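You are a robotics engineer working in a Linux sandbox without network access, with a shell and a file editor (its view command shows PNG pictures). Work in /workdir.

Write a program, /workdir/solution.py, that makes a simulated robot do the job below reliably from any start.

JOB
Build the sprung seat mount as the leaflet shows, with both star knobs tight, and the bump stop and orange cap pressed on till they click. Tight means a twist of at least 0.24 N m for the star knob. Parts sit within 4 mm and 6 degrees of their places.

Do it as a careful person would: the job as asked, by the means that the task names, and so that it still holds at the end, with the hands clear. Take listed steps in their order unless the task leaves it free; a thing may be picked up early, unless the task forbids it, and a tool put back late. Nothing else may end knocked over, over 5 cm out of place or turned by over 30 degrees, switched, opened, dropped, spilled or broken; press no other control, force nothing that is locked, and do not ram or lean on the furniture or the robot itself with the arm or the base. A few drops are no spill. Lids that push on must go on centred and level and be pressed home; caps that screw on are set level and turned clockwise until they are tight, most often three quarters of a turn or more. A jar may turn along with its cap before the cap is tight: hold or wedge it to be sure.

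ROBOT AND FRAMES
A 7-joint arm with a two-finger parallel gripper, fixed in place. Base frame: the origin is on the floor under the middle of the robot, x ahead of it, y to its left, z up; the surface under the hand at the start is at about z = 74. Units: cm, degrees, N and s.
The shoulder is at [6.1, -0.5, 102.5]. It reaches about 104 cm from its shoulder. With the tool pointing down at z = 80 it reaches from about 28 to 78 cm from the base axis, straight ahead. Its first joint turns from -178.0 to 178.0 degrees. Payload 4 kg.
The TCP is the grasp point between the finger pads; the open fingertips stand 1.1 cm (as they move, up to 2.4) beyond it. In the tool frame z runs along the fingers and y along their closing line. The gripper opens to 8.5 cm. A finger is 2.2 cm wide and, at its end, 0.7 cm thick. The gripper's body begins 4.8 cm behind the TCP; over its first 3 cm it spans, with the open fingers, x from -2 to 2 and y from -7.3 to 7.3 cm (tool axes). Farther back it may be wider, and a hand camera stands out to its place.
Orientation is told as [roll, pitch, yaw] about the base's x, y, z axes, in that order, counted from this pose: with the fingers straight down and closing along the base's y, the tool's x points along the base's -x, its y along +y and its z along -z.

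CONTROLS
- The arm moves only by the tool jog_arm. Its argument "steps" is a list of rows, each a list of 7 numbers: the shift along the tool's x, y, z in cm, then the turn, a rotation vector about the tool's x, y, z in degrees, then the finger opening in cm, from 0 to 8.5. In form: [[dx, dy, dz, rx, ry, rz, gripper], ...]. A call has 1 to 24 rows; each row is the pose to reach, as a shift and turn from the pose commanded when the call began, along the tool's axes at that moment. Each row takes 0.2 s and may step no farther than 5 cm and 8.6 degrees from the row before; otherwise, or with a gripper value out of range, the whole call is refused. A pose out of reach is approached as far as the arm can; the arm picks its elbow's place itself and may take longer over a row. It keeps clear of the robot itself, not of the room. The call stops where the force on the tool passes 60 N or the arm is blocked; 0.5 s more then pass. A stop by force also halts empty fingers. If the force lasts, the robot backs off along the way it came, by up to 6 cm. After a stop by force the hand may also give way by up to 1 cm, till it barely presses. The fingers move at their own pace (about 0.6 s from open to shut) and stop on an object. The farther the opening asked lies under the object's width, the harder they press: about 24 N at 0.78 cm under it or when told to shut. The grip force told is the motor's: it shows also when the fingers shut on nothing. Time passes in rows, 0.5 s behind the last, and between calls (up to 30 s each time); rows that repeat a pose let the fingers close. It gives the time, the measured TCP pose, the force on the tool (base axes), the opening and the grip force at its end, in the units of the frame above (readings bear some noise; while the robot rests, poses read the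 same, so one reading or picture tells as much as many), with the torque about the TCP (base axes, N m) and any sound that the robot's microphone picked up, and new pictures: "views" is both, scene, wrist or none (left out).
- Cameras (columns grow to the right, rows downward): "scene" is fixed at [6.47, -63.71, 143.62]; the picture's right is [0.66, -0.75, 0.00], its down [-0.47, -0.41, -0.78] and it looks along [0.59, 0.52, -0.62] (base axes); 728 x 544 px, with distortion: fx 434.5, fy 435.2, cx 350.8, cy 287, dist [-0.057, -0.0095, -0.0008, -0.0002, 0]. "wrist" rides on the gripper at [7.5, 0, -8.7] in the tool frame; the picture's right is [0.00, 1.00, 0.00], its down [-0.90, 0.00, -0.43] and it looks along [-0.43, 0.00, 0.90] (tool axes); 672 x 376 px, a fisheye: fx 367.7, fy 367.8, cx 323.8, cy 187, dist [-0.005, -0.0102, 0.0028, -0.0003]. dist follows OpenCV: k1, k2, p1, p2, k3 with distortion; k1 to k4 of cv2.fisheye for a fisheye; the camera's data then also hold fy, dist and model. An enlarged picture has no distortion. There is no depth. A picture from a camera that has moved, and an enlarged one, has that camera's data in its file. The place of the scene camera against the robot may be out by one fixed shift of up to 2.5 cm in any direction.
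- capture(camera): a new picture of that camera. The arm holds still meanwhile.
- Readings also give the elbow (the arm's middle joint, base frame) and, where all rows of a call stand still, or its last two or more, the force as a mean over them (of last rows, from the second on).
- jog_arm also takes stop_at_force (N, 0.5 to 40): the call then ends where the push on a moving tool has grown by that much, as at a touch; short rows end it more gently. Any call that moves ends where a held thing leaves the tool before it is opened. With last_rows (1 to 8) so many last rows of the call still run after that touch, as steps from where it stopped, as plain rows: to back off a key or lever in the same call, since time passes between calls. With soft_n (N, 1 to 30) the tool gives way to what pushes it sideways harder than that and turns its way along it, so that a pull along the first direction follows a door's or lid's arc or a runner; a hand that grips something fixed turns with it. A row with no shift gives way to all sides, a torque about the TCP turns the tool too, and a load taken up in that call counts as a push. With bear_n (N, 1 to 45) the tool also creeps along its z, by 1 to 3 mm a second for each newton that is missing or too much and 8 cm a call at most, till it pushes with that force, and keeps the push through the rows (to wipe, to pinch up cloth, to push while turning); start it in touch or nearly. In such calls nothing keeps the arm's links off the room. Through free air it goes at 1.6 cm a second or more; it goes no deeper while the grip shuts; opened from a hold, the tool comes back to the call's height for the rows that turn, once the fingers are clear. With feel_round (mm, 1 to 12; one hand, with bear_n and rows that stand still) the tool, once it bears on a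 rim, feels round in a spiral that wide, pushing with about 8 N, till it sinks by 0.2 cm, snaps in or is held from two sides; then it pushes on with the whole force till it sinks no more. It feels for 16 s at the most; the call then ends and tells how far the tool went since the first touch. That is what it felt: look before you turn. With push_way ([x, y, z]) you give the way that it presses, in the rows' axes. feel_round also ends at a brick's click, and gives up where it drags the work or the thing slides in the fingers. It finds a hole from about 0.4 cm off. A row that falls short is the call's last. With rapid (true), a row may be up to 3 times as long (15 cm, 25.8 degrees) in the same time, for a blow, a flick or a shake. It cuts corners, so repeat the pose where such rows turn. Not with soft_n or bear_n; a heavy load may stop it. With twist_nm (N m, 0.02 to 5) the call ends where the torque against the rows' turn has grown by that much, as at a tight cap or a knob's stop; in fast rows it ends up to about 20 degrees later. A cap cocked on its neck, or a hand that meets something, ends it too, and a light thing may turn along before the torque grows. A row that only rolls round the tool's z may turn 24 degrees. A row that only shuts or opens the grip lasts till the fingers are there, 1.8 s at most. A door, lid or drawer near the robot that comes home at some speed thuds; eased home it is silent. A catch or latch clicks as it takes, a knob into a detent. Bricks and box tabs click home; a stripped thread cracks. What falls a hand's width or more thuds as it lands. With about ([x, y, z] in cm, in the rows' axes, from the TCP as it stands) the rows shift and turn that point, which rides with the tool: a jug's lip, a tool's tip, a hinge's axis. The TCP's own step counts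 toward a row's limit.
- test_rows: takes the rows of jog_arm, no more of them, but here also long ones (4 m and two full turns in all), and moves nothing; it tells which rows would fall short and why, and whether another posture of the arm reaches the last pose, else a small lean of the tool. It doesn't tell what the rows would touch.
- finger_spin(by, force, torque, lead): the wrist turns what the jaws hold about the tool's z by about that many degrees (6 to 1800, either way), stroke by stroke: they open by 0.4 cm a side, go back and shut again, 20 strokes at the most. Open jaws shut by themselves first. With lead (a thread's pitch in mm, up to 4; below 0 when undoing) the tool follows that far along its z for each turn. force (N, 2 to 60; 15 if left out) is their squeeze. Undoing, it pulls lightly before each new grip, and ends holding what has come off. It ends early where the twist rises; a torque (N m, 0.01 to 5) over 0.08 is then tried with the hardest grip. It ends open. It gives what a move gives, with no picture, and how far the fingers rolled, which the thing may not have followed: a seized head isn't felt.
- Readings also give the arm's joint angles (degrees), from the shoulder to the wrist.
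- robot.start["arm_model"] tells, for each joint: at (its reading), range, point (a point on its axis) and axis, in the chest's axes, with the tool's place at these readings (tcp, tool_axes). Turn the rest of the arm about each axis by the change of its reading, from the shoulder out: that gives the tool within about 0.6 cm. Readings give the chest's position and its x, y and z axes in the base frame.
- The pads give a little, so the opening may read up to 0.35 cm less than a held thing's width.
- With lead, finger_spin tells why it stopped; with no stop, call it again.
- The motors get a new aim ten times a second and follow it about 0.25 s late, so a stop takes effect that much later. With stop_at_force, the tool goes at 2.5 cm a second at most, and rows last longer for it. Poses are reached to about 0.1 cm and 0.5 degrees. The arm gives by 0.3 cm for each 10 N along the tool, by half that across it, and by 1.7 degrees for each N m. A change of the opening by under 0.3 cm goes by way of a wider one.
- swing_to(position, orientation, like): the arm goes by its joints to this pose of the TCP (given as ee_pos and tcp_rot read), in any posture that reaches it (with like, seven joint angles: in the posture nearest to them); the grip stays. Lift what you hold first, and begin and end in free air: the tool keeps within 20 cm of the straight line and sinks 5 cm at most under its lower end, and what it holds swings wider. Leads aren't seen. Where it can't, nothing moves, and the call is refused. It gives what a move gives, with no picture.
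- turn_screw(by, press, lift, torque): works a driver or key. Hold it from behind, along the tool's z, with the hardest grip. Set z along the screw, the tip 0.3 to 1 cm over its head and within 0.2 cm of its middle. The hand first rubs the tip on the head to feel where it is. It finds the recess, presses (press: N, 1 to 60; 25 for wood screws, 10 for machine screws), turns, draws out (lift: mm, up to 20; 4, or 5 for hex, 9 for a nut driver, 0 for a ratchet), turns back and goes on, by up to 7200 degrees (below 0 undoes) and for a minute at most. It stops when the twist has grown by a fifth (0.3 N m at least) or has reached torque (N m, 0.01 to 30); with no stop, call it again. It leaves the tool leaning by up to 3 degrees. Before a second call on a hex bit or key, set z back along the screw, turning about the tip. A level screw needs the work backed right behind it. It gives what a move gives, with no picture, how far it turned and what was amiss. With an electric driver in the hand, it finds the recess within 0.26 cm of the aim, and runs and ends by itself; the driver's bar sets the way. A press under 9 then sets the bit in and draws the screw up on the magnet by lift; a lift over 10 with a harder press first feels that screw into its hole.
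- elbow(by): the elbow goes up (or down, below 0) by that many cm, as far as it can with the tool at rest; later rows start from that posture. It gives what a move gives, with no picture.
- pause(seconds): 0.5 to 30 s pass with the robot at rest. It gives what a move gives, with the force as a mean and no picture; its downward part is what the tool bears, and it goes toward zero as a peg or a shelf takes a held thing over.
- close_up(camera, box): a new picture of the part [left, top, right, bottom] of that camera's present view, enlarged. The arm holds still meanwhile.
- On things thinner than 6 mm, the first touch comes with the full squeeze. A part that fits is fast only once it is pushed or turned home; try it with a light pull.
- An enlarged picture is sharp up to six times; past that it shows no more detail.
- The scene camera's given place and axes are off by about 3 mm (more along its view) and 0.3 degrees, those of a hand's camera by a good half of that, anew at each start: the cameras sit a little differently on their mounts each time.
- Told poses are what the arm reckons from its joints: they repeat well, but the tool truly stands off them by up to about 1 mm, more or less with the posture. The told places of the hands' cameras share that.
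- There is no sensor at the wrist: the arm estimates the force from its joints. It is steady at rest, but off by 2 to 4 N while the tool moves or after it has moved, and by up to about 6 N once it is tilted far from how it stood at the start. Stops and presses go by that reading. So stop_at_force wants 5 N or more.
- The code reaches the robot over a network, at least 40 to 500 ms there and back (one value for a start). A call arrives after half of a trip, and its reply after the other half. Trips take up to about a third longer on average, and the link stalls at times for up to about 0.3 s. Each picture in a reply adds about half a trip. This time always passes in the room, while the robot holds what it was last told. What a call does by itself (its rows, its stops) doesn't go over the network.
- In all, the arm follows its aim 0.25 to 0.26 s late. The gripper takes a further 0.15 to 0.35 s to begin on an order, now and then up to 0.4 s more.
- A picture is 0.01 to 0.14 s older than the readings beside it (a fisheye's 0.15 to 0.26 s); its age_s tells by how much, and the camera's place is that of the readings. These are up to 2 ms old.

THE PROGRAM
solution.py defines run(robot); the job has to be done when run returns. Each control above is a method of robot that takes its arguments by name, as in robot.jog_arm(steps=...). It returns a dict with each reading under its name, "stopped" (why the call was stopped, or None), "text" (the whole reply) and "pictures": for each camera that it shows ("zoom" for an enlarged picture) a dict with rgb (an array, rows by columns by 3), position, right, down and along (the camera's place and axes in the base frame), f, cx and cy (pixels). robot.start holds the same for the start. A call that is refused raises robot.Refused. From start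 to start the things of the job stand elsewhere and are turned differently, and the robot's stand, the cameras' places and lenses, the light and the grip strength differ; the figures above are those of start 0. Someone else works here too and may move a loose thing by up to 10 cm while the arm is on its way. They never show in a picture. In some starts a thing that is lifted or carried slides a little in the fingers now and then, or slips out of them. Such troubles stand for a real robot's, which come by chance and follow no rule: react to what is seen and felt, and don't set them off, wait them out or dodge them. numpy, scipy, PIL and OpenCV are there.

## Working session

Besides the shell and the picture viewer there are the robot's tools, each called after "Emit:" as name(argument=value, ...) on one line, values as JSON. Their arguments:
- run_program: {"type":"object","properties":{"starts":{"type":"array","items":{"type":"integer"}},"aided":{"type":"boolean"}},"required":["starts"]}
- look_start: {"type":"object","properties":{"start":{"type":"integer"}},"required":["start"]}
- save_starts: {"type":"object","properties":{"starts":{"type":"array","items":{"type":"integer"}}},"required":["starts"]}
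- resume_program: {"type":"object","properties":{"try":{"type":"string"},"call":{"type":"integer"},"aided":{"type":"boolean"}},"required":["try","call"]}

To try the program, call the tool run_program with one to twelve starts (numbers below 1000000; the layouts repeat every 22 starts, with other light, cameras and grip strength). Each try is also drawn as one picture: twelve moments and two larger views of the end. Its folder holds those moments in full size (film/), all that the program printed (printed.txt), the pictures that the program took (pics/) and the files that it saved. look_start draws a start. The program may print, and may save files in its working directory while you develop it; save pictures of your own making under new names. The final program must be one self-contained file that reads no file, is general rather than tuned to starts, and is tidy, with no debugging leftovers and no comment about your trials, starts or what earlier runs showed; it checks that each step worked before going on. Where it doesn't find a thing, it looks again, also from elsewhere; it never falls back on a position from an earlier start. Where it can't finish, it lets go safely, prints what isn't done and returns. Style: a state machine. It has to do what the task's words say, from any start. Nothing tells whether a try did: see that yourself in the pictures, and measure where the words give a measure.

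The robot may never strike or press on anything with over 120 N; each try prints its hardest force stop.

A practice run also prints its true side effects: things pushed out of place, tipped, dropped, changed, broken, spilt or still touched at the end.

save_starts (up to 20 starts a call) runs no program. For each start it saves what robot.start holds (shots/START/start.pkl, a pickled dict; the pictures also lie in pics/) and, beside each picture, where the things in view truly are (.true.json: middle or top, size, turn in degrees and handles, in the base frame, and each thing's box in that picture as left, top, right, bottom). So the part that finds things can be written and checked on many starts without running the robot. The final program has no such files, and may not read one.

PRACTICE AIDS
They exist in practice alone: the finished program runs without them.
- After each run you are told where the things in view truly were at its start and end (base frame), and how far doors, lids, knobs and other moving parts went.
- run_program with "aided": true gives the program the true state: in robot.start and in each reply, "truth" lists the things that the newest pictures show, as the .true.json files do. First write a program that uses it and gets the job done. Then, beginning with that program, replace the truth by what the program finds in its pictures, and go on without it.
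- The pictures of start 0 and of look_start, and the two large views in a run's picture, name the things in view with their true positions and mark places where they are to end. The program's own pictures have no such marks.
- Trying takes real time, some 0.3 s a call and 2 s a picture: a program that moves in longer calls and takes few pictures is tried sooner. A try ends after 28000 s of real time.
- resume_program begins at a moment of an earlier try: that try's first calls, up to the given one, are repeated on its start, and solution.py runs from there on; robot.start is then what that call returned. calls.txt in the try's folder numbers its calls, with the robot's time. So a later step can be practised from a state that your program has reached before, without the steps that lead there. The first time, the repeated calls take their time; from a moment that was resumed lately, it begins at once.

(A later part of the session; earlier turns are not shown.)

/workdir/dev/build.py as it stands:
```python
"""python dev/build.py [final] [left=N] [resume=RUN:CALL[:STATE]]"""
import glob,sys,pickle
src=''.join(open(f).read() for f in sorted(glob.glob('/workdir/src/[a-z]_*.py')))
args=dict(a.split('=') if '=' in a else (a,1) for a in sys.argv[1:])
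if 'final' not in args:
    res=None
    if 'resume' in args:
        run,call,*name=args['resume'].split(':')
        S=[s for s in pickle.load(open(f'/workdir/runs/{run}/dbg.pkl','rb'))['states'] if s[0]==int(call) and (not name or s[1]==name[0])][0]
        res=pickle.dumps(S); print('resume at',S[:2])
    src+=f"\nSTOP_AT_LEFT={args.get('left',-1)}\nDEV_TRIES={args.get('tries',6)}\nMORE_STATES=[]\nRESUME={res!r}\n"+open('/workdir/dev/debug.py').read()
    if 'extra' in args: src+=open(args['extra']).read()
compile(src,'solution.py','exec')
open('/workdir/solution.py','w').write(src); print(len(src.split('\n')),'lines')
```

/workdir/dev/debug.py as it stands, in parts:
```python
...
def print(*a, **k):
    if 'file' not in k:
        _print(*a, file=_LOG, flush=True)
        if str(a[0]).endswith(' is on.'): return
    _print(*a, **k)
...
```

Emit:
run_program(starts=[1005,110000,116975,123950,130925,137900,144875,151850,158825,165800,172775,179750])

```text
start 1005: the program ran to its end; ended at 1134 s after 474 calls; force stops 0; side effects: none; picture: runs/036_start1005/film.png
truly, at the start (base frame, cm): mount base middle [54.1, -4.6, 80.1], turned 178.0 degrees; spring seat middle [52.8, 32.3, 75.3], turned -171.0 degrees; coil spring middle [65.1, 21.2, 77.5], turned -84.0 degrees; guide bush middle [29.8, 14.9, 75.3], turned -165.0 degrees; rebound buffer middle [36.6, -45.9, 75.1], turned -159.0 degrees; spring seat middle [44.0, 24.1, 75.3], turned 91.0 degrees; coil spring middle [49.2, 6.0, 77.5], turned 14.0 degrees; guide bush middle [43.3, 39.8, 74.9], turned -72.0 degrees; rebound buffer middle [25.8, -27.8, 74.7], turned -130.0 degrees; bridge plate middle [31.9, -8.4, 77.7], turned -98.0 degrees; bearing race middle [55.0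, -27.2, 74.8], turned -73.0 degrees; ball cage middle [33.9, -11.0, 74.5], turned -162.0 degrees; seat flange middle [53.6, -40.9, 75.4], turned 97.0 degrees; star knob middle [48.3, -16.5, 75.4], turned -157.0 degrees; star knob middle [58.8, -54.8, 75.4], turned -106.0 degrees; bump stop middle [36.1, 12.7, 76.4], turned -86.0 degrees
truly, at the end (base frame, cm): mount base middle [54.1, -4.7, 80.1], turned 179.0 degrees; spring seat middle [62.1, -4.8, 75.7], turned 146.0 degrees; coil spring middle [62.1, -4.9, 79.1], turned -110.0 degrees; rebound buffer middle [62.1, -4.9, 84.6], turned -109.0 degrees; spring seat middle [46.1, -4.4, 75.7], turned 56.0 degrees; coil spring middle [46.1, -4.5, 79.1], turned 2.0 degrees; guide bush middle [46.1, -4.5, 82.5], turned -122.0 degrees; rebound buffer middle [46.0, -4.4, 84.7], turned -79.0 degrees; bridge plate middle [54.2, -4.6, 86.0], turned -1.0 degrees; seat flange middle [54.1, -4.6, 86.7], turned 123.0 degrees; star knob middle [46.1, -4.5, 86.8], turned 91.0 degrees; star knob middle [62.1, -4.9, 86.7], turned 56.0 degrees; bump stop middle [54.1, -4.7, 76.8], turned -115.0 degrees; pivot cap middle [54.2, -4.6, 88.6], turned 87.0 degrees; plate rest middle [34.1, 2.5, 74.7], turned -83.0 degrees; leaflet middle [84.8, -4.1, 87.3], turned -93.0 degrees
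#329 set_down star knob
#366 STOP it turns too hard, or the strokes slip, at about 0.42 N m
The seat mount is built.
calls 474 pics 145 t 1134 real 2017 cpu 90 MB 315

start 110000: the program ran to its end; ended at 999 s after 457 calls; force stops 0; side effects: none; picture: runs/036_start110000/film.png
truly, at the start (base frame, cm): mount base middle [49.2, -4.4, 80.1], turned 88.0 degrees; spring seat middle [39.1, 20.9, 75.3], turned -47.0 degrees; coil spring middle [65.3, 12.8, 77.5], turned 106.0 degrees; guide bush middle [53.2, 15.7, 75.3], turned -72.0 degrees; rebound buffer middle [36.1, -24.0, 75.1], turned 28.0 degrees; spring seat middle [32.9, 30.7, 75.3], turned 76.0 degrees; coil spring middle [52.8, 26.2, 77.9], turned 88.0 degrees; guide bush middle [56.5, 43.6, 74.9], turned -40.0 degrees; rebound buffer middle [67.3, -26.1, 74.7], turned 176.0 degrees; bridge plate middle [31.1, 0.1, 77.8], turned 91.0 degrees; bearing race middle [49.1, -44.1, 74.8], turned -155.0 degrees; ball cage middle [28.1, -18.0, 74.4], turned -173.0 degrees; seat flange middle [53.8, -32.5, 75.4], turned 170.0 degrees; star knob middle [42.0, -29.9, 75.8], turned -133.0 degrees; star knob middle [42.0, -52.6, 75.4], turned 138.0 degrees; bump stop middle [62.2, 3.2, 76.0], turned 147.0 degrees
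truly, at the end (base frame, cm): mount base middle [49.0, -4.4, 80.1], turned 88.0 degrees; spring seat middle [49.3, 3.7, 75.7], turned -65.0 degrees; coil spring middle [48.9, -12.3, 79.1], turned 76.0 degrees; rebound buffer middle [49.3, 3.6, 84.6], turned 75.0 degrees; spring seat middle [48.8, -12.3, 75.7], turned 12.0 degrees; coil spring middle [49.4, 3.7, 79.1], turned 65.0 degrees; guide bush middle [48.8, -12.4, 82.5], turned -105.0 degrees; rebound buffer middle [48.8, -12.4, 84.7], turned 178.0 degrees; bridge plate middle [49.0, -4.4, 86.0], turned 88.0 degrees; seat flange middle [49.0, -4.4, 86.7], turned -162.0 degrees; star knob middle [49.3, 3.6, 86.7], turned 72.0 degrees; star knob middle [48.7, -12.4, 86.8], turned 69.0 degrees; bump stop middle [49.0, -4.4, 76.8], turned 135.0 degrees; pivot cap middle [49.0, -4.4, 88.6], turned 38.0 degrees; plate rest middle [33.6, -7.0, 74.7], turned -72.0 degrees; leaflet middle [82.7, -9.4, 87.3], turned -83.0 degrees
The seat mount is built.
calls 457 pics 141 t 999 real 1902 cpu 88 MB 343

start 116975: the program ran to its end; ended at 1115 s after 509 calls; force stops 0; side effects: none; picture: runs/036_start116975/film.png
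truly, at the start (base frame, cm): mount base middle [52.0, 34.7, 80.1], turned 0.0 degrees; spring seat middle [23.9, 40.3, 75.3], turned 134.0 degrees; coil spring middle [25.4, 65.2, 77.9], turned 35.0 degrees; guide bush middle [17.7, 56.7, 75.3], turned 180.0 degrees; rebound buffer middle [51.1, 6.6, 75.1], turned 137.0 degrees; spring seat middle [5.5, 49.9, 75.3], turned -29.0 degrees; coil spring middle [30.5, 37.1, 77.5], turned -131.0 degrees; guide bush middle [10.5, 36.5, 74.9], turned 88.0 degrees; rebound buffer middle [73.4, -13.3, 74.7], turned -81.0 degrees; bridge plate middle [27.6, 18.3, 77.4], turned 142.0 degrees; bearing race middle [43.9, 12.8, 74.4], turned 117.0 degrees; ball cage middle [61.5, 7.2, 74.8], turned -86.0 degrees; seat flange middle [71.2, 20.4, 75.4], turned -178.0 degrees; star knob middle [57.9, -3.7, 75.5], turned 162.0 degrees; star knob middle [73.1, 5.1, 75.8], turned 46.0 degrees; bump stop middle [27.2, 46.4, 76.4], turned -169.0 degrees
truly, at the end (base frame, cm): mount base middle [52.0, 34.7, 80.1], turned 0.0 degrees; spring seat middle [44.0, 34.7, 75.7], turned 111.0 degrees; coil spring middle [60.1, 34.8, 79.1], turned -7.0 degrees; rebound buffer middle [44.0, 34.6, 84.6], turned 155.0 degrees; spring seat middle [60.0, 34.7, 75.7], turned -144.0 degrees; coil spring middle [44.1, 34.7, 79.1], turned -153.0 degrees; guide bush middle [44.0, 34.6, 82.5], turned 39.0 degrees; rebound buffer middle [60.1, 34.7, 84.7], turned -36.0 degrees; bridge plate middle [52.0, 34.7, 86.0], turned -180.0 degrees; seat flange middle [52.0, 34.6, 86.7], turned -153.0 degrees; star knob middle [44.0, 34.6, 86.7], turned -36.0 degrees; star knob middle [60.0, 34.7, 86.8], turned -41.0 degrees; bump stop middle [52.0, 34.7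, 76.8], turned 159.0 degrees; pivot cap middle [52.0, 34.7, 88.6], turned 43.0 degrees; leaflet middle [67.1, 57.1, 87.3], turned -37.0 degrees; plate rest middle [34.0, 21.1, 74.7], turned -31.0 degrees
#60 STOP stopped in row 12: the held thing left the tool; the commanded pose is now the measured one
The spring seat slipped out of the fingers.
#79 set_down spring seat
#355 STOP it turns too hard, or the strokes slip, at about 0.54 N m
The seat mount is built.
calls 509 pics 156 t 1115 real 2054 cpu 119 MB 395

start 123950: the program ran to its end; ended at 1158 s after 481 calls; force stops 0; side effects: none; picture: runs/036_start123950/film.png
truly, at the start (base frame, cm): mount base middle [48.3, 31.3, 80.1], turned 133.0 degrees; spring seat middle [11.2, 47.0, 75.3], turned 60.0 degrees; coil spring middle [26.1, 62.3, 77.9], turned -34.0 degrees; guide bush middle [39.8, 65.3, 74.9], turned -161.0 degrees; rebound buffer middle [79.1, -3.7, 74.7], turned -62.0 degrees; spring seat middle [19.1, 37.1, 75.3], turned 68.0 degrees; coil spring middle [47.0, 46.7, 77.5], turned 59.0 degrees; guide bush middle [24.3, 53.6, 75.3], turned -124.0 degrees; rebound buffer middle [83.6, 10.5, 75.1], turned -176.0 degrees; bridge plate middle [34.9, 28.1, 78.0], turned 138.0 degrees; bearing race middle [43.5, 1.4, 74.4], turned -109.0 degrees; ball cage middle [62.8, 2.0, 74.8], turned 3.0 degrees; seat flange middle [69.8, 12.3, 75.4], turned -137.0 degrees; star knob middle [58.5, 8.6, 75.8], turned 111.0 degrees; star knob middle [88.0, -1.1, 75.4], turned 115.0 degrees; bump stop middle [34.3, 51.8, 76.4], turned 114.0 degrees
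truly, at the end (base frame, cm): mount base middle [48.3, 31.3, 80.1], turned 133.0 degrees; spring seat middle [53.8, 25.5, 75.7], turned 8.0 degrees; coil spring middle [53.9, 25.6, 79.1], turned -80.0 degrees; guide bush middle [53.8, 25.5, 82.5], turned 171.0 degrees; rebound buffer middle [42.7, 37.1, 84.6], turned -18.0 degrees; spring seat middle [42.8, 37.2, 75.7], turned 36.0 degrees; coil spring middle [42.8, 37.1, 79.1], turned 55.0 degrees; rebound buffer middle [53.8, 25.5, 84.7], turned -157.0 degrees; bridge plate middle [48.3, 31.3, 86.0], turned 134.0 degrees; bearing race middle [48.4, 31.4, 84.4], turned -91.0 degrees; seat flange middle [48.4, 31.4, 86.7], turned -108.0 degrees; star knob middle [42.8, 37.2, 86.7], turned -61.0 degrees; star knob middle [53.8, 25.5, 86.8], turned -12.0 degrees; bump stop middle [48.3, 31.3, 76.8], turned 94.0 degrees; pivot cap middle [48.3, 31.3, 88.6], turned 82.0 degrees; plate rest middle [38.9, 17.7, 74.7], turned -45.0 degrees
#304 STOP it turns too hard, or the strokes slip, at about 0.45 N m
#321 set_down star knob
The star knob slipped out of the fingers.
The seat mount is built.
calls 481 pics 145 t 1158 real 2085 cpu 95 MB 397

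start 130925: the program ran to its end; ended at 1021 s after 448 calls; force stops 0; side effects: none; picture: runs/036_start130925/film.png
truly, at the start (base frame, cm): mount base middle [56.0, 24.8, 80.1], turned -39.0 degrees; spring seat middle [56.6, 42.4, 74.9], turned 138.0 degrees; coil spring middle [40.8, 46.2, 77.9], turned 89.0 degrees; guide bush middle [36.4, 38.6, 75.3], turned -147.0 degrees; rebound buffer middle [82.7, -2.3, 75.1], turned 70.0 degrees; spring seat middle [27.4, 42.8, 75.3], turned -177.0 degrees; coil spring middle [31.8, 22.0, 77.5], turned 125.0 degrees; guide bush middle [37.6, 59.7, 75.3], turned -99.0 degrees; rebound buffer middle [88.8, -8.0, 74.7], turned -53.0 degrees; bridge plate middle [44.7, 19.7, 78.0], turned 138.0 degrees; bearing race middle [54.7, 9.4, 74.4], turned 1.0 degrees; ball cage middle [74.1, -1.5, 74.8], turned -94.0 degrees; seat flange middle [77.4, 15.6, 75.4], turned -161.0 degrees; star knob middle [68.9, 7.0, 75.8], turned -64.0 degrees; star knob middle [78.3, -7.4, 75.8], turned 102.0 degrees; bump stop middle [64.9, 39.5, 76.0], turned -131.0 degrees
truly, at the end (base frame, cm): mount base middle [56.0, 24.8, 80.1], turned -39.0 degrees; spring seat middle [62.2, 19.8, 75.7], turned 123.0 degrees; coil spring middle [62.2, 19.8, 79.1], turned 54.0 degrees; guide bush middle [49.8, 29.8, 82.5], turned -166.0 degrees; rebound buffer middle [62.2, 19.8, 84.7], turned 84.0 degrees; spring seat middle [49.8, 29.8, 75.7], turned 152.0 degrees; coil spring middle [49.8, 29.9, 79.1], turned 124.0 degrees; rebound buffer middle [49.8, 29.7, 84.6], turned 47.0 degrees; bridge plate middle [56.1, 24.8, 86.0], turned 141.0 degrees; seat flange middle [56.1, 24.8, 86.7], turned -151.0 degrees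; star knob middle [49.8, 29.8, 86.7], turned 88.0 degrees; star knob middle [62.2, 19.8, 86.8], turned 0.0 degrees; pivot cap middle [56.0, 24.8, 88.6], turned -39.0 degrees; plate rest middle [46.0, 17.7, 74.7], turned -45.0 degrees; kitting tray middle [74.6, 3.9, 74.7], turned -45.0 degrees; leaflet middle [75.8, 55.2, 87.3], turned -47.0 degrees
The seat mount is built.
calls 448 pics 137 t 1021 real 1999 cpu 74 MB 365

start 137900: the program ran to its end; ended at 1122 s after 494 calls; force stops 0; side effects: none; picture: runs/036_start137900/film.png
truly, at the start (base frame, cm): mount base middle [52.3, 26.8, 80.1], turned -40.0 degrees; spring seat middle [14.6, 54.9, 74.9], turned 33.0 degrees; coil spring middle [40.4, 63.7, 77.5], turned -65.0 degrees; guide bush middle [26.3, 18.2, 74.9], turned -60.0 degrees; rebound buffer middle [75.4, 2.4, 75.1], turned 134.0 degrees; spring seat middle [25.9, 37.6, 75.3], turned -50.0 degrees; coil spring middle [56.6, 45.1, 77.5], turned 134.0 degrees; guide bush middle [34.3, 48.7, 75.3], turned 79.0 degrees; rebound buffer middle [68.5, -11.8, 75.1], turned 30.0 degrees; bridge plate middle [44.6, 17.9, 78.0], turned 135.0 degrees; bearing race middle [81.2, -16.3, 74.4], turned -11.0 degrees; ball cage middle [78.1, 21.6, 74.4], turned 169.0 degrees; seat flange middle [68.3, 7.2, 75.4], turned 67.0 degrees; star knob middle [80.3, 5.1, 75.8], turned -119.0 degrees; star knob middle [59.8, -12.2, 75.5], turned 35.0 degrees; bump stop middle [45.1, 55.7, 76.0], turned -30.0 degrees
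truly, at the end (base frame, cm): mount base middle [52.2, 26.8, 80.1], turned -41.0 degrees; spring seat middle [46.2, 32.1, 75.7], turned -7.0 degrees; coil spring middle [58.3, 21.6, 79.1], turned -104.0 degrees; guide bush middle [46.1, 32.0, 82.5], turned -61.0 degrees; rebound buffer middle [46.2, 32.0, 84.6], turned 178.0 degrees; spring seat middle [58.3, 21.6, 75.7], turned -104.0 degrees; coil spring middle [46.2, 32.1, 79.1], turned 131.0 degrees; guide bush middle [58.3, 21.6, 82.5], turned 46.0 degrees; rebound buffer middle [58.3, 21.6, 84.7], turned 66.0 degrees; bridge plate middle [52.2, 26.8, 86.0], turned 139.0 degrees; bearing race middle [52.3, 26.8, 84.4], turned 15.0 degrees; seat flange middle [52.2, 26.8, 86.7], turned 93.0 degrees; star knob middle [46.2, 32.0, 86.7], turned -52.0 degrees; star knob middle [58.3, 21.5, 86.8], turned 58.0 degrees; bump stop middle [52.2, 26.8, 76.8], turned -52.0 degrees; pivot cap middle [52.2, 26.8, 88.6], turned 16.0 degrees
#32 snagged spring seat
#295 STOP stopped in row 4: the held thing left the tool; the commanded pose is now the measured one
The star knob slipped out of the fingers.
#349 set_down star knob
The seat mount is built.
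calls 494 pics 148 t 1122 real 2138 cpu 93 MB 342

start 144875: the program ran to its end; ended at 1056 s after 469 calls; force stops 0; side effects: none; picture: runs/036_start144875/film.png
truly, at the start (base frame, cm): mount base middle [49.8, -2.4, 80.1], turned -91.0 degrees; spring seat middle [54.3, 42.7, 75.3], turned 100.0 degrees; coil spring middle [63.1, 6.6, 77.5], turned -163.0 degrees; guide bush middle [46.2, 43.9, 75.3], turned 177.0 degrees; rebound buffer middle [51.0, -33.6, 75.1], turned 10.0 degrees; spring seat middle [28.4, 28.7, 74.9], turned 81.0 degrees; coil spring middle [34.9, 41.4, 77.9], turned 74.0 degrees; guide bush middle [61.3, 19.3, 75.1], turned 153.0 degrees; rebound buffer middle [41.0, -23.7, 75.1], turned 71.0 degrees; bridge plate middle [32.0, -8.2, 78.0], turned -67.0 degrees; bearing race middle [60.7, -11.5, 74.4], turned -157.0 degrees; ball cage middle [58.3, -39.1, 74.8], turned 21.0 degrees; seat flange middle [53.5, -24.5, 75.4], turned -90.0 degrees; star knob middle [49.5, -40.7, 75.8], turned -156.0 degrees; star knob middle [46.3, -52.6, 75.4], turned -10.0 degrees; bump stop middle [39.2, 12.5, 76.0], turned 170.0 degrees
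truly, at the end (base frame, cm): mount base middle [49.7, -2.3, 80.1], turned -92.0 degrees; spring seat middle [49.5, -10.3, 75.7], turned 46.0 degrees; coil spring middle [49.9, 5.8, 79.1], turned -160.0 degrees; guide bush middle [49.5, -10.3, 82.5], turned 116.0 degrees; rebound buffer middle [49.6, -10.3, 84.6], turned 30.0 degrees; spring seat middle [49.9, 5.7, 75.7], turned 43.0 degrees; coil spring middle [49.6, -10.2, 79.1], turned 15.0 degrees; rebound buffer middle [49.9, 5.7, 84.7], turned 120.0 degrees; bridge plate middle [49.8, -2.4, 86.0], turned -92.0 degrees; bearing race middle [49.8, -2.4, 84.4], turned -130.0 degrees; seat flange middle [49.8, -2.4, 86.7], turned -66.0 degrees; star knob middle [49.9, 5.7, 86.8], turned 78.0 degrees; star knob middle [49.5, -10.3, 86.7], turned 128.0 degrees; bump stop middle [49.7, -2.3, 76.8], turned 170.0 degrees; pivot cap middle [49.8, -2.4, 88.6], turned -172.0 degrees; plate rest middle [35.0, 0.0, 74.7], turned -90.0 degrees
#114 STOP stopped in row 3: the held thing left the tool; the commanded pose is now the measured one
The coil spring slipped out of the fingers.
The seat mount is built.
calls 469 pics 145 t 1056 real 1976 cpu 87 MB 338

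start 151850: the program ran to its end; ended at 1064 s after 464 calls; force stops 0; side effects: none; picture: runs/036_start151850/film.png
truly, at the start (base frame, cm): mount base middle [50.2, -9.5, 80.1], turned 90.0 degrees; spring seat middle [27.4, 12.0, 74.9], turned -25.0 degrees; coil spring middle [44.5, 28.1, 77.9], turned 116.0 degrees; guide bush middle [62.4, 3.1, 74.9], turned -45.0 degrees; rebound buffer middle [28.0, -38.3, 74.7], turned -88.0 degrees; spring seat middle [33.0, 24.5, 75.3], turned 25.0 degrees; coil spring middle [55.8, 40.0, 77.5], turned 54.0 degrees; guide bush middle [62.7, 25.2, 75.1], turned -90.0 degrees; rebound buffer middle [47.2, -36.1, 75.1], turned 121.0 degrees; bridge plate middle [28.2, -8.9, 76.6], turned -91.0 degrees; bearing race middle [54.4, -36.9, 74.8], turned 89.0 degrees; ball cage middle [35.7, -20.3, 74.4], turned 3.0 degrees; seat flange middle [68.3, -39.8, 75.0], turned -37.0 degrees; star knob middle [28.0, -52.2, 75.4], turned -129.0 degrees; star knob middle [51.8, -46.2, 75.8], turned 159.0 degrees; bump stop middle [62.9, -13.0, 76.0], turned -78.0 degrees
truly, at the end (base frame, cm): mount base middle [50.0, -9.5, 80.1], turned 89.0 degrees; spring seat middle [50.2, -1.5, 75.7], turned -57.0 degrees; coil spring middle [50.3, -1.4, 79.1], turned 73.0 degrees; guide bush middle [50.2, -1.6, 82.5], turned -47.0 degrees; rebound buffer middle [50.1, -1.4, 84.7], turned -29.0 degrees; spring seat middle [49.9, -17.5, 75.7], turned -37.0 degrees; coil spring middle [50.0, -17.6, 79.1], turned -13.0 degrees; rebound buffer middle [50.0, -17.5, 84.6], turned 141.0 degrees; bridge plate middle [50.1, -9.6, 86.0], turned -91.0 degrees; seat flange middle [50.1, -9.6, 86.7], turned -33.0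 degrees; star knob middle [50.2, -1.5, 86.8], turned 33.0 degrees; star knob middle [49.9, -17.5, 86.7], turned -57.0 degrees; bump stop middle [50.0, -9.5, 76.8], turned -78.0 degrees; pivot cap middle [50.1, -9.6, 88.6], turned 112.0 degrees; plate rest middle [39.8, -9.7, 74.7], turned -87.0 degrees; leaflet middle [83.1, -8.0, 87.3], turned -85.0 degrees
#339 STOP it turns too hard, or the strokes slip, at about 0.48 N m
The seat flange slipped out of the fingers.
The seat mount is built.
calls 464 pics 141 t 1064 real 2005 cpu 83 MB 349

start 158825: the program ran to its end; ended at 1017 s after 454 calls; force stops 0; side effects: none; picture: runs/036_start158825/film.png
truly, at the start (base frame, cm): mount base middle [57.2, 33.9, 80.1], turned -42.0 degrees; spring seat middle [31.2, 39.3, 75.3], turned -42.0 degrees; coil spring middle [59.9, 69.9, 77.5], turned 91.0 degrees; guide bush middle [36.4, 58.7, 75.3], turned 25.0 degrees; rebound buffer middle [95.2, 4.8, 74.7], turned -162.0 degrees; spring seat middle [33.7, 49.5, 75.3], turned 0.0 degrees; coil spring middle [14.9, 58.6, 77.5], turned -31.0 degrees; guide bush middle [48.2, 53.9, 75.3], turned -70.0 degrees; rebound buffer middle [68.2, 37.2, 74.7], turned -105.0 degrees; bridge plate middle [44.2, 23.5, 78.0], turned -43.0 degrees; bearing race middle [64.9, 15.4, 74.8], turned -46.0 degrees; ball cage middle [68.2, 2.1, 74.8], turned 37.0 degrees; seat flange middle [81.0, 18.9, 75.4], turned 92.0 degrees; star knob middle [55.5, 14.2, 75.4], turned 54.0 degrees; star knob middle [62.9, -2.7, 75.4], turned 26.0 degrees; bump stop middle [61.3, 43.7, 76.0], turned -34.0 degrees
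truly, at the end (base frame, cm): mount base middle [57.2, 33.9, 80.1], turned -42.0 degrees; spring seat middle [51.2, 39.3, 75.7], turned -57.0 degrees; coil spring middle [63.2, 28.6, 79.1], turned 101.0 degrees; guide bush middle [51.3, 39.3, 82.5], turned -3.0 degrees; rebound buffer middle [63.2, 28.6, 84.6], turned 170.0 degrees; spring seat middle [63.1, 28.6, 75.7], turned -33.0 degrees; coil spring middle [51.3, 39.3, 79.1], turned -61.0 degrees; rebound buffer middle [51.3, 39.3, 84.7], turned -97.0 degrees; bridge plate middle [57.3, 34.0, 86.0], turned -42.0 degrees; seat flange middle [57.3, 34.0, 86.7], turned 105.0 degrees; star knob middle [51.3, 39.3, 86.8], turned -65.0 degrees; star knob middle [63.2, 28.6, 86.7], turned 100.0 degrees; bump stop middle [57.2, 33.9, 76.8], turned -39.0 degrees; pivot cap middle [57.3, 34.0, 88.6], turned -145.0 degrees; leaflet middle [77.9, 48.7, 87.3], turned -46.0 degrees; plate rest middle [44.2, 23.5, 74.7], turned -43.0 degrees
#263 carry_again rebound buffer
#344 STOP it turns too hard, or the strokes slip, at about 0.42 N m
The seat mount is built.
calls 454 pics 139 t 1017 real 1970 cpu 80 MB 360

start 165800: the program ran to its end; ended at 1037 s after 466 calls; force stops 0; side effects: none; picture: runs/036_start165800/film.png
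truly, at the start (base frame, cm): mount base middle [51.9, 32.7, 80.1], turned -177.0 degrees; spring seat middle [33.6, 39.7, 75.3], turned -111.0 degrees; coil spring middle [10.1, 42.6, 77.9], turned -48.0 degrees; guide bush middle [20.3, 26.6, 75.1], turned 141.0 degrees; rebound buffer middle [60.6, -3.4, 75.1], turned -104.0 degrees; spring seat middle [18.4, 66.4, 74.9], turned 62.0 degrees; coil spring middle [20.6, 49.5, 77.9], turned 173.0 degrees; guide bush middle [40.5, 68.4, 74.9], turned -86.0 degrees; rebound buffer middle [63.9, -9.1, 75.1], turned 137.0 degrees; bridge plate middle [31.6, 16.3, 77.4], turned -57.0 degrees; bearing race middle [57.7, -11.6, 74.4], turned 155.0 degrees; ball cage middle [88.2, -0.7, 74.4], turned 21.0 degrees; seat flange middle [71.3, 6.2, 75.4], turned 40.0 degrees; star knob middle [88.5, 9.4, 75.4], turned 57.0 degrees; star knob middle [56.4, 14.3, 75.4], turned -57.0 degrees; bump stop middle [35.7, 51.8, 76.4], turned 42.0 degrees
truly, at the end (base frame, cm): mount base middle [51.9, 32.6, 80.1], turned -177.0 degrees; spring seat middle [59.8, 33.1, 75.7], turned -135.0 degrees; coil spring middle [59.9, 33.1, 79.1], turned -108.0 degrees; guide bush middle [59.9, 33.1, 82.5], turned 59.0 degrees; rebound buffer middle [59.9, 33.1, 84.6], turned -72.0 degrees; spring seat middle [44.0, 32.2, 75.7], turned 23.0 degrees; coil spring middle [44.1, 32.2, 79.1], turned 146.0 degrees; guide bush middle [44.0, 32.2, 82.5], turned -114.0 degrees; rebound buffer middle [43.9, 32.2, 84.7], turned -171.0 degrees; bridge plate middle [51.9, 32.6, 86.0], turned 3.0 degrees; bearing race middle [52.0, 32.7, 84.4], turned -163.0 degrees; seat flange middle [52.0, 32.6, 86.7], turned 71.0 degrees; star knob middle [43.9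, 32.1, 86.8], turned -94.0 degrees; star knob middle [59.9, 33.0, 86.7], turned -102.0 degrees; bump stop middle [51.9, 32.6, 76.8], turned 17.0 degrees; pivot cap middle [52.0, 32.6, 88.6], turned -135.0 degrees
#320 set_down star knob
The seat mount is built.
calls 466 pics 141 t 1037 real 1978 cpu 78 MB 401

start 172775: the program ran to its end; ended at 1181 s after 464 calls; force stops 0; side effects: none; picture: runs/036_start172775/film.png
truly, at the start (base frame, cm): mount base middle [43.7, 36.8, 80.1], turned -49.0 degrees; spring seat middle [15.2, 51.7, 75.3], turned -143.0 degrees; coil spring middle [7.8, 45.3, 77.5], turned -165.0 degrees; guide bush middle [52.7, 44.7, 74.9], turned -23.0 degrees; rebound buffer middle [78.4, -3.7, 74.7], turned 66.0 degrees; spring seat middle [31.0, 63.3, 75.3], turned 39.0 degrees; coil spring middle [44.4, 56.3, 77.5], turned 164.0 degrees; guide bush middle [18.0, 72.1, 75.3], turned 180.0 degrees; rebound buffer middle [73.6, 2.4, 74.7], turned -77.0 degrees; bridge plate middle [32.9, 26.4, 78.0], turned -28.0 degrees; bearing race middle [59.2, 8.4, 74.8], turned -122.0 degrees; ball cage middle [41.0, 18.8, 74.4], turned -136.0 degrees; seat flange middle [68.0, 23.5, 75.4], turned 123.0 degrees; star knob middle [79.0, 20.4, 75.8], turned 159.0 degrees; star knob middle [71.1, 12.7, 75.8], turned -69.0 degrees; bump stop middle [23.5, 40.4, 76.0], turned 37.0 degrees
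truly, at the end (base frame, cm): mount base middle [43.7, 36.8, 80.1], turned -49.0 degrees; spring seat middle [38.4, 42.9, 75.7], turned -177.0 degrees; coil spring middle [38.3, 43.0, 79.1], turned 149.0 degrees; rebound buffer middle [48.9, 30.8, 84.6], turned 104.0 degrees; spring seat middle [48.9, 30.8, 75.7], turned 3.0 degrees; coil spring middle [48.9, 30.9, 79.1], turned 143.0 degrees; rebound buffer middle [38.5, 42.9, 84.7], turned -22.0 degrees; bridge plate middle [43.7, 36.8, 86.0], turned -49.0 degrees; seat flange middle [43.7, 36.9, 86.7], turned 143.0 degrees; star knob middle [48.9, 30.7, 86.7], turned -72.0 degrees; star knob middle [38.4, 42.9, 86.8], turned 123.0 degrees; bump stop middle [43.7, 36.8, 76.8], turned 13.0 degrees; pivot cap middle [43.8, 36.8, 88.6], turned 110.0 degrees; plate rest middle [32.9, 26.4, 74.7], turned -28.0 degrees; leaflet middle [63.0, 67.5, 87.3], turned -36.0 degrees; kitting tray middle [64.0, 16.0, 74.7], turned -46.0 degrees
#319 set_down star knob
The seat mount is built.
calls 464 pics 141 t 1181 real 2137 cpu 81 MB 392

start 179750: the program ran to its end; ended at 1087 s after 454 calls; force stops 0; side effects: none; picture: runs/036_start179750/film.png
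truly, at the start (base frame, cm): mount base middle [47.2, 45.2, 80.1], turned 96.0 degrees; spring seat middle [19.5, 36.3, 74.9], turned 151.0 degrees; coil spring middle [1.0, 70.4, 77.5], turned 93.0 degrees; guide bush middle [9.2, 45.2, 75.1], turned -27.0 degrees; rebound buffer middle [65.5, 10.8, 75.1], turned 114.0 degrees; spring seat middle [9.3, 58.1, 75.3], turned -19.0 degrees; coil spring middle [36.3, 75.0, 77.5], turned -86.0 degrees; guide bush middle [19.8, 75.2, 75.3], turned -63.0 degrees; rebound buffer middle [41.0, 26.8, 74.7], turned 13.0 degrees; bridge plate middle [29.2, 39.5, 78.0], turned 132.0 degrees; bearing race middle [50.8, 13.8, 74.8], turned -1.0 degrees; ball cage middle [70.3, 22.9, 74.8], turned -119.0 degrees; seat flange middle [62.2, 27.6, 75.4], turned -45.0 degrees; star knob middle [77.6, 20.5, 75.8], turned -50.0 degrees; star knob middle [73.8, 8.3, 75.4], turned 152.0 degrees; bump stop middle [25.4, 62.9, 76.4], turned 116.0 degrees
truly, at the end (base frame, cm): mount base middle [47.2, 45.2, 80.1], turned 96.0 degrees; coil spring middle [46.3, 53.2, 79.1], turned 49.0 degrees; rebound buffer middle [48.0, 37.3, 84.7], turned 141.0 degrees; spring seat middle [46.3, 53.2, 75.7], turned -44.0 degrees; rebound buffer middle [46.3, 53.2, 84.6], turned 28.0 degrees; bridge plate middle [47.1, 45.2, 86.0], turned 96.0 degrees; seat flange middle [47.2, 45.3, 86.7], turned -23.0 degrees; star knob middle [48.0, 37.3, 86.8], turned 122.0 degrees; star knob middle [46.3, 53.2, 86.7], turned -5.0 degrees; pivot cap middle [47.1, 45.2, 88.6], turned 118.0 degrees; leaflet middle [66.3, 60.5, 87.3], turned -43.0 degrees; plate rest middle [31.8, 31.8, 74.7], turned -45.0 degrees; kitting tray middle [60.4, 18.0, 74.7],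 turned -45.0 degrees; kitting tray middle [18.0, 60.5, 74.7], turned -45.0 degrees
The seat mount is built.
calls 454 pics 140 t 1087 real 2088 cpu 86 MB 361
```

```bash
cd /workdir; python dev/build.py final; python dev/lint.py; cp solution.py dev/final_v2.py
for r in runs/036_*; do echo "$r cal $(grep -c '== calibrate' $r/log.txt) clicks $(grep -ci 'heard.*\(snap\|click\)' $r/log.txt) verify $(grep -c '== verify' $r/log.txt) pinfits $(grep -c fit_on_pin $r/log.txt) minagr $(grep fit_on_pin $r/log.txt | sed 's/.*agr \([0-9.]*\).*/\1/' | sort | head -2 | tr '\n' ' ') $(grep '   calibrate \[' $r/log.txt | cut -c15-48)"; done
grep -h finger_spin runs/036_start1005/log.txt | head -3; grep -h "tighten p" runs/036_start123950/log.txt | cut -c1-260
python - <<'E'
import cv2,glob,numpy as np
ims=[]
for r in sorted(glob.glob('/workdir/runs/036_*')):
    f=sorted(glob.glob(r+'/film/*.png'))[-1]; im=cv2.imread(f)
    im=cv2.resize(im,(400,300),interpolation=cv2.INTER_AREA); cv2.putText(im,r.split('start')[1],(5,22),0,0.7,(0,0,0),4); cv2.putText(im,r.split('start')[1],(5,22),0,0.7,(255,255,255),2); ims.append(im)
cv2.imwrite('/workdir/tmp/a.png',np.vstack([np.hstack(ims[i:i+4]) for i in range(0,12,4)]))
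E
```

```text
2350 lines
defined once only: []
attrs never read: []
long: []
words: []
runs/036_start1005 cal 1 clicks 2 verify 16 pinfits 18 minagr 0.89 0.91  (array([-0.17,  0.23, -0.6 ]), arr
runs/036_start110000 cal 1 clicks 2 verify 16 pinfits 18 minagr 0.89 0.90  (array([-0.07,  0.15, -0.46]), arr
runs/036_start116975 cal 1 clicks 2 verify 16 pinfits 18 minagr 0.90 0.90  (array([-0.03, -0.03, -0.07]), arr
runs/036_start123950 cal 1 clicks 2 verify 16 pinfits 18 minagr 0.89 0.90  (array([ 0.  , -0.08,  0.2 ]), arr
runs/036_start130925 cal 1 clicks 2 verify 16 pinfits 18 minagr 0.90 0.90  (array([-0.07,  0.02,  0.33]), arr
runs/036_start137900 cal 1 clicks 2 verify 16 pinfits 18 minagr 0.84 0.89  (array([-0.2 ,  0.06, -0.1 ]), arr
runs/036_start144875 cal 1 clicks 2 verify 16 pinfits 18 minagr 0.86 0.90  (array([ 0.03,  0.06, -0.04]), arr
runs/036_start151850 cal 1 clicks 2 verify 16 pinfits 18 minagr 0.90 0.94  (array([-0.08,  0.07, -0.42]), arr
runs/036_start158825 cal 1 clicks 2 verify 16 pinfits 18 minagr 0.90 0.90  (array([-0.15,  0.06, -0.2 ]), arr
runs/036_start165800 cal 1 clicks 2 verify 16 pinfits 18 minagr 0.90 0.91  (array([-0.05,  0.02, -0.02]), arr
runs/036_start172775 cal 1 clicks 2 verify 16 pinfits 18 minagr 0.90 0.92  (array([-0.02,  0.14,  0.06]), arr
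runs/036_start179750 cal 1 clicks 2 verify 16 pinfits 18 minagr 0.89 0.90  (array([0.05, 0.16, 0.17]), array(
   #298 t548 rise<tighten p[42.97 37.14 92.25] F[ 4.4 -0.6 -2.6] op5.45 g0 q3 -5 q7 -99
   #299 t552 travel<tighten p[42.92 37.16 92.35] F[ 3.7 -1.7 -2. ] op5.45 g0 q3 -30 q7 -15
   #302 t556 feel_to<tighten p[42.85 37.08 89.25] F[ 3.6 -2.2  0.1] op5.45 g0 q3 -29 q7 -16
   #306 t708 set_grip<tighten p[42.83 37.12 88.91] F[ 4.4 -2.4 -0.3] op5.8 g0 q3 13 q7 -82
   #307 t709 rise<tighten p[42.83 37.12 92.55] F[ 2.8 -3.  -0.9] op5.8 g0 q3 13 q7 -83
   #367 t838 rise<tighten p[53.85 25.34 92.3 ] F[ 3.  -2.8 -1.6] op5.36 g0 q3 22 q7 -96
   #368 t842 travel<tighten p[53.86 25.47 92.32] F[ 3.9 -2.9 -1. ] op5.36 g0 q3 -5 q7 -3
   #371 t846 feel_to<tighten p[53.84 25.41 89.24] F[ 2.9 -3.  -0.4] op5.36 g0 q3 -5 q7 -3
   #375 t991 set_grip<tighten p[53.82 25.48 88.93] F[ 1.4 -1.4 -1.4] op5.75 g0 q3 -5 q7 -12
   #376 t992 rise<tighten p[53.78 25.5  92.53] F[ 2.5 -1.   0. ] op5.75 g0 q3 -5 q7 -12
```

View /workdir/tmp/a.png

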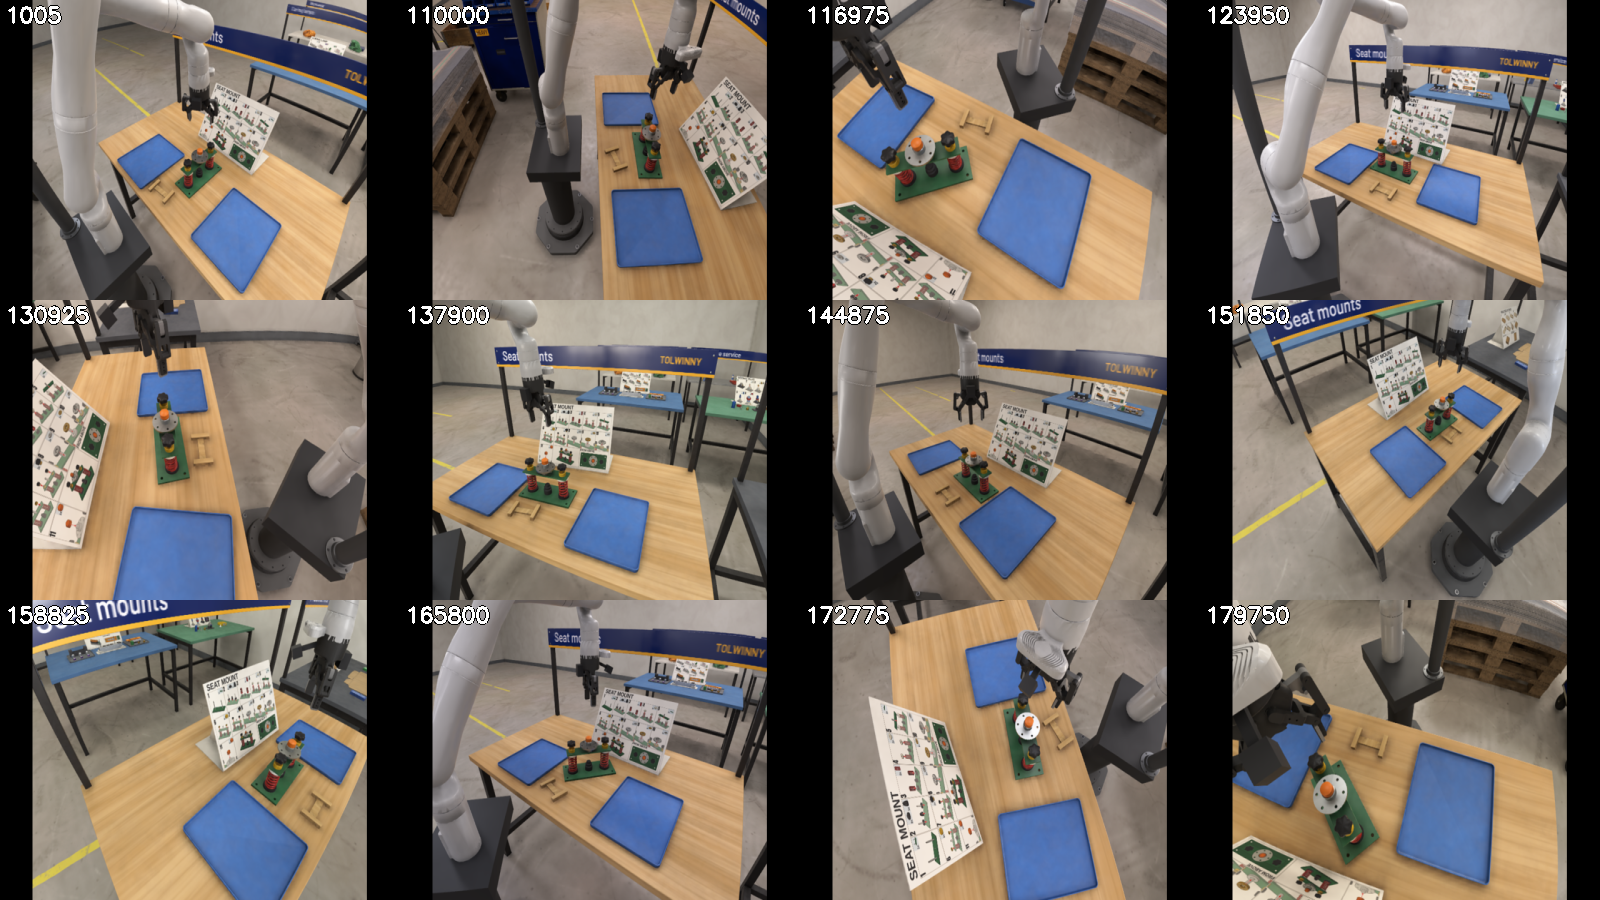

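```bash
cd /workdir; cmp solution.py dev/final_v2.py && echo final-in-place; grep -c "DEV ONLY" solution.py; grep -h "tighten" runs/036_*/log.txt | grep -o "stopped.*" | sed 's/[0-9]\+ degrees/N degrees/g' | cut -c1-150 | sort | uniq -c | sort -rn | head -12; grep -h "^   #30[345] " runs/036_start123950/log.txt | cut -c1-420; python -c "print([(22*(9000+911*i)+i, i) for i in range(11,22)], 777003%22)"
```

```text
final-in-place
0
     43 stopped: the twist at the wrist rose to the torque asked for
      2 stopped: it turns too hard, or the strokes slip, at about 0.42 N m
      1 stopped: it turns too hard, or the strokes slip, at about 0.54 N m
      1 stopped: it turns too hard, or the strokes slip, at about 0.48 N m
      1 stopped: it turns too hard, or the strokes slip, at about 0.45 N m
   #303 t622 tighten<<module> p[42.8  37.14 88.96] F[ 3.3 -2.  -1.4] op5.73 g0 q3 46 q7 -175 fingers rolled: 920.0 strokes: 6
   #304 t692 tighten<<module> p[42.82 37.12 88.86] F[ 4.2 -2.1 -0.2] op5.68 g0 q3 16 q7 -94 fingers rolled: 589.0 strokes: 6 stopped: it turns too hard, or the strokes slip, at about 0.45 N m
   #305 t707 tighten<<module> p[42.83 37.12 88.91] F[ 4.2 -2.4 -0.9] op5.08 g0 q3 13 q7 -82 fingers rolled: 27.0 strokes: 2 stopped: the twist at the wrist rose to the torque asked for
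[(418473, 11), (438516, 12), (458559, 13), (478602, 14), (498645, 15), (518688, 16), (538731, 17), (558774, 18), (578817, 19), (598860, 20), (618903, 21)] 7
```

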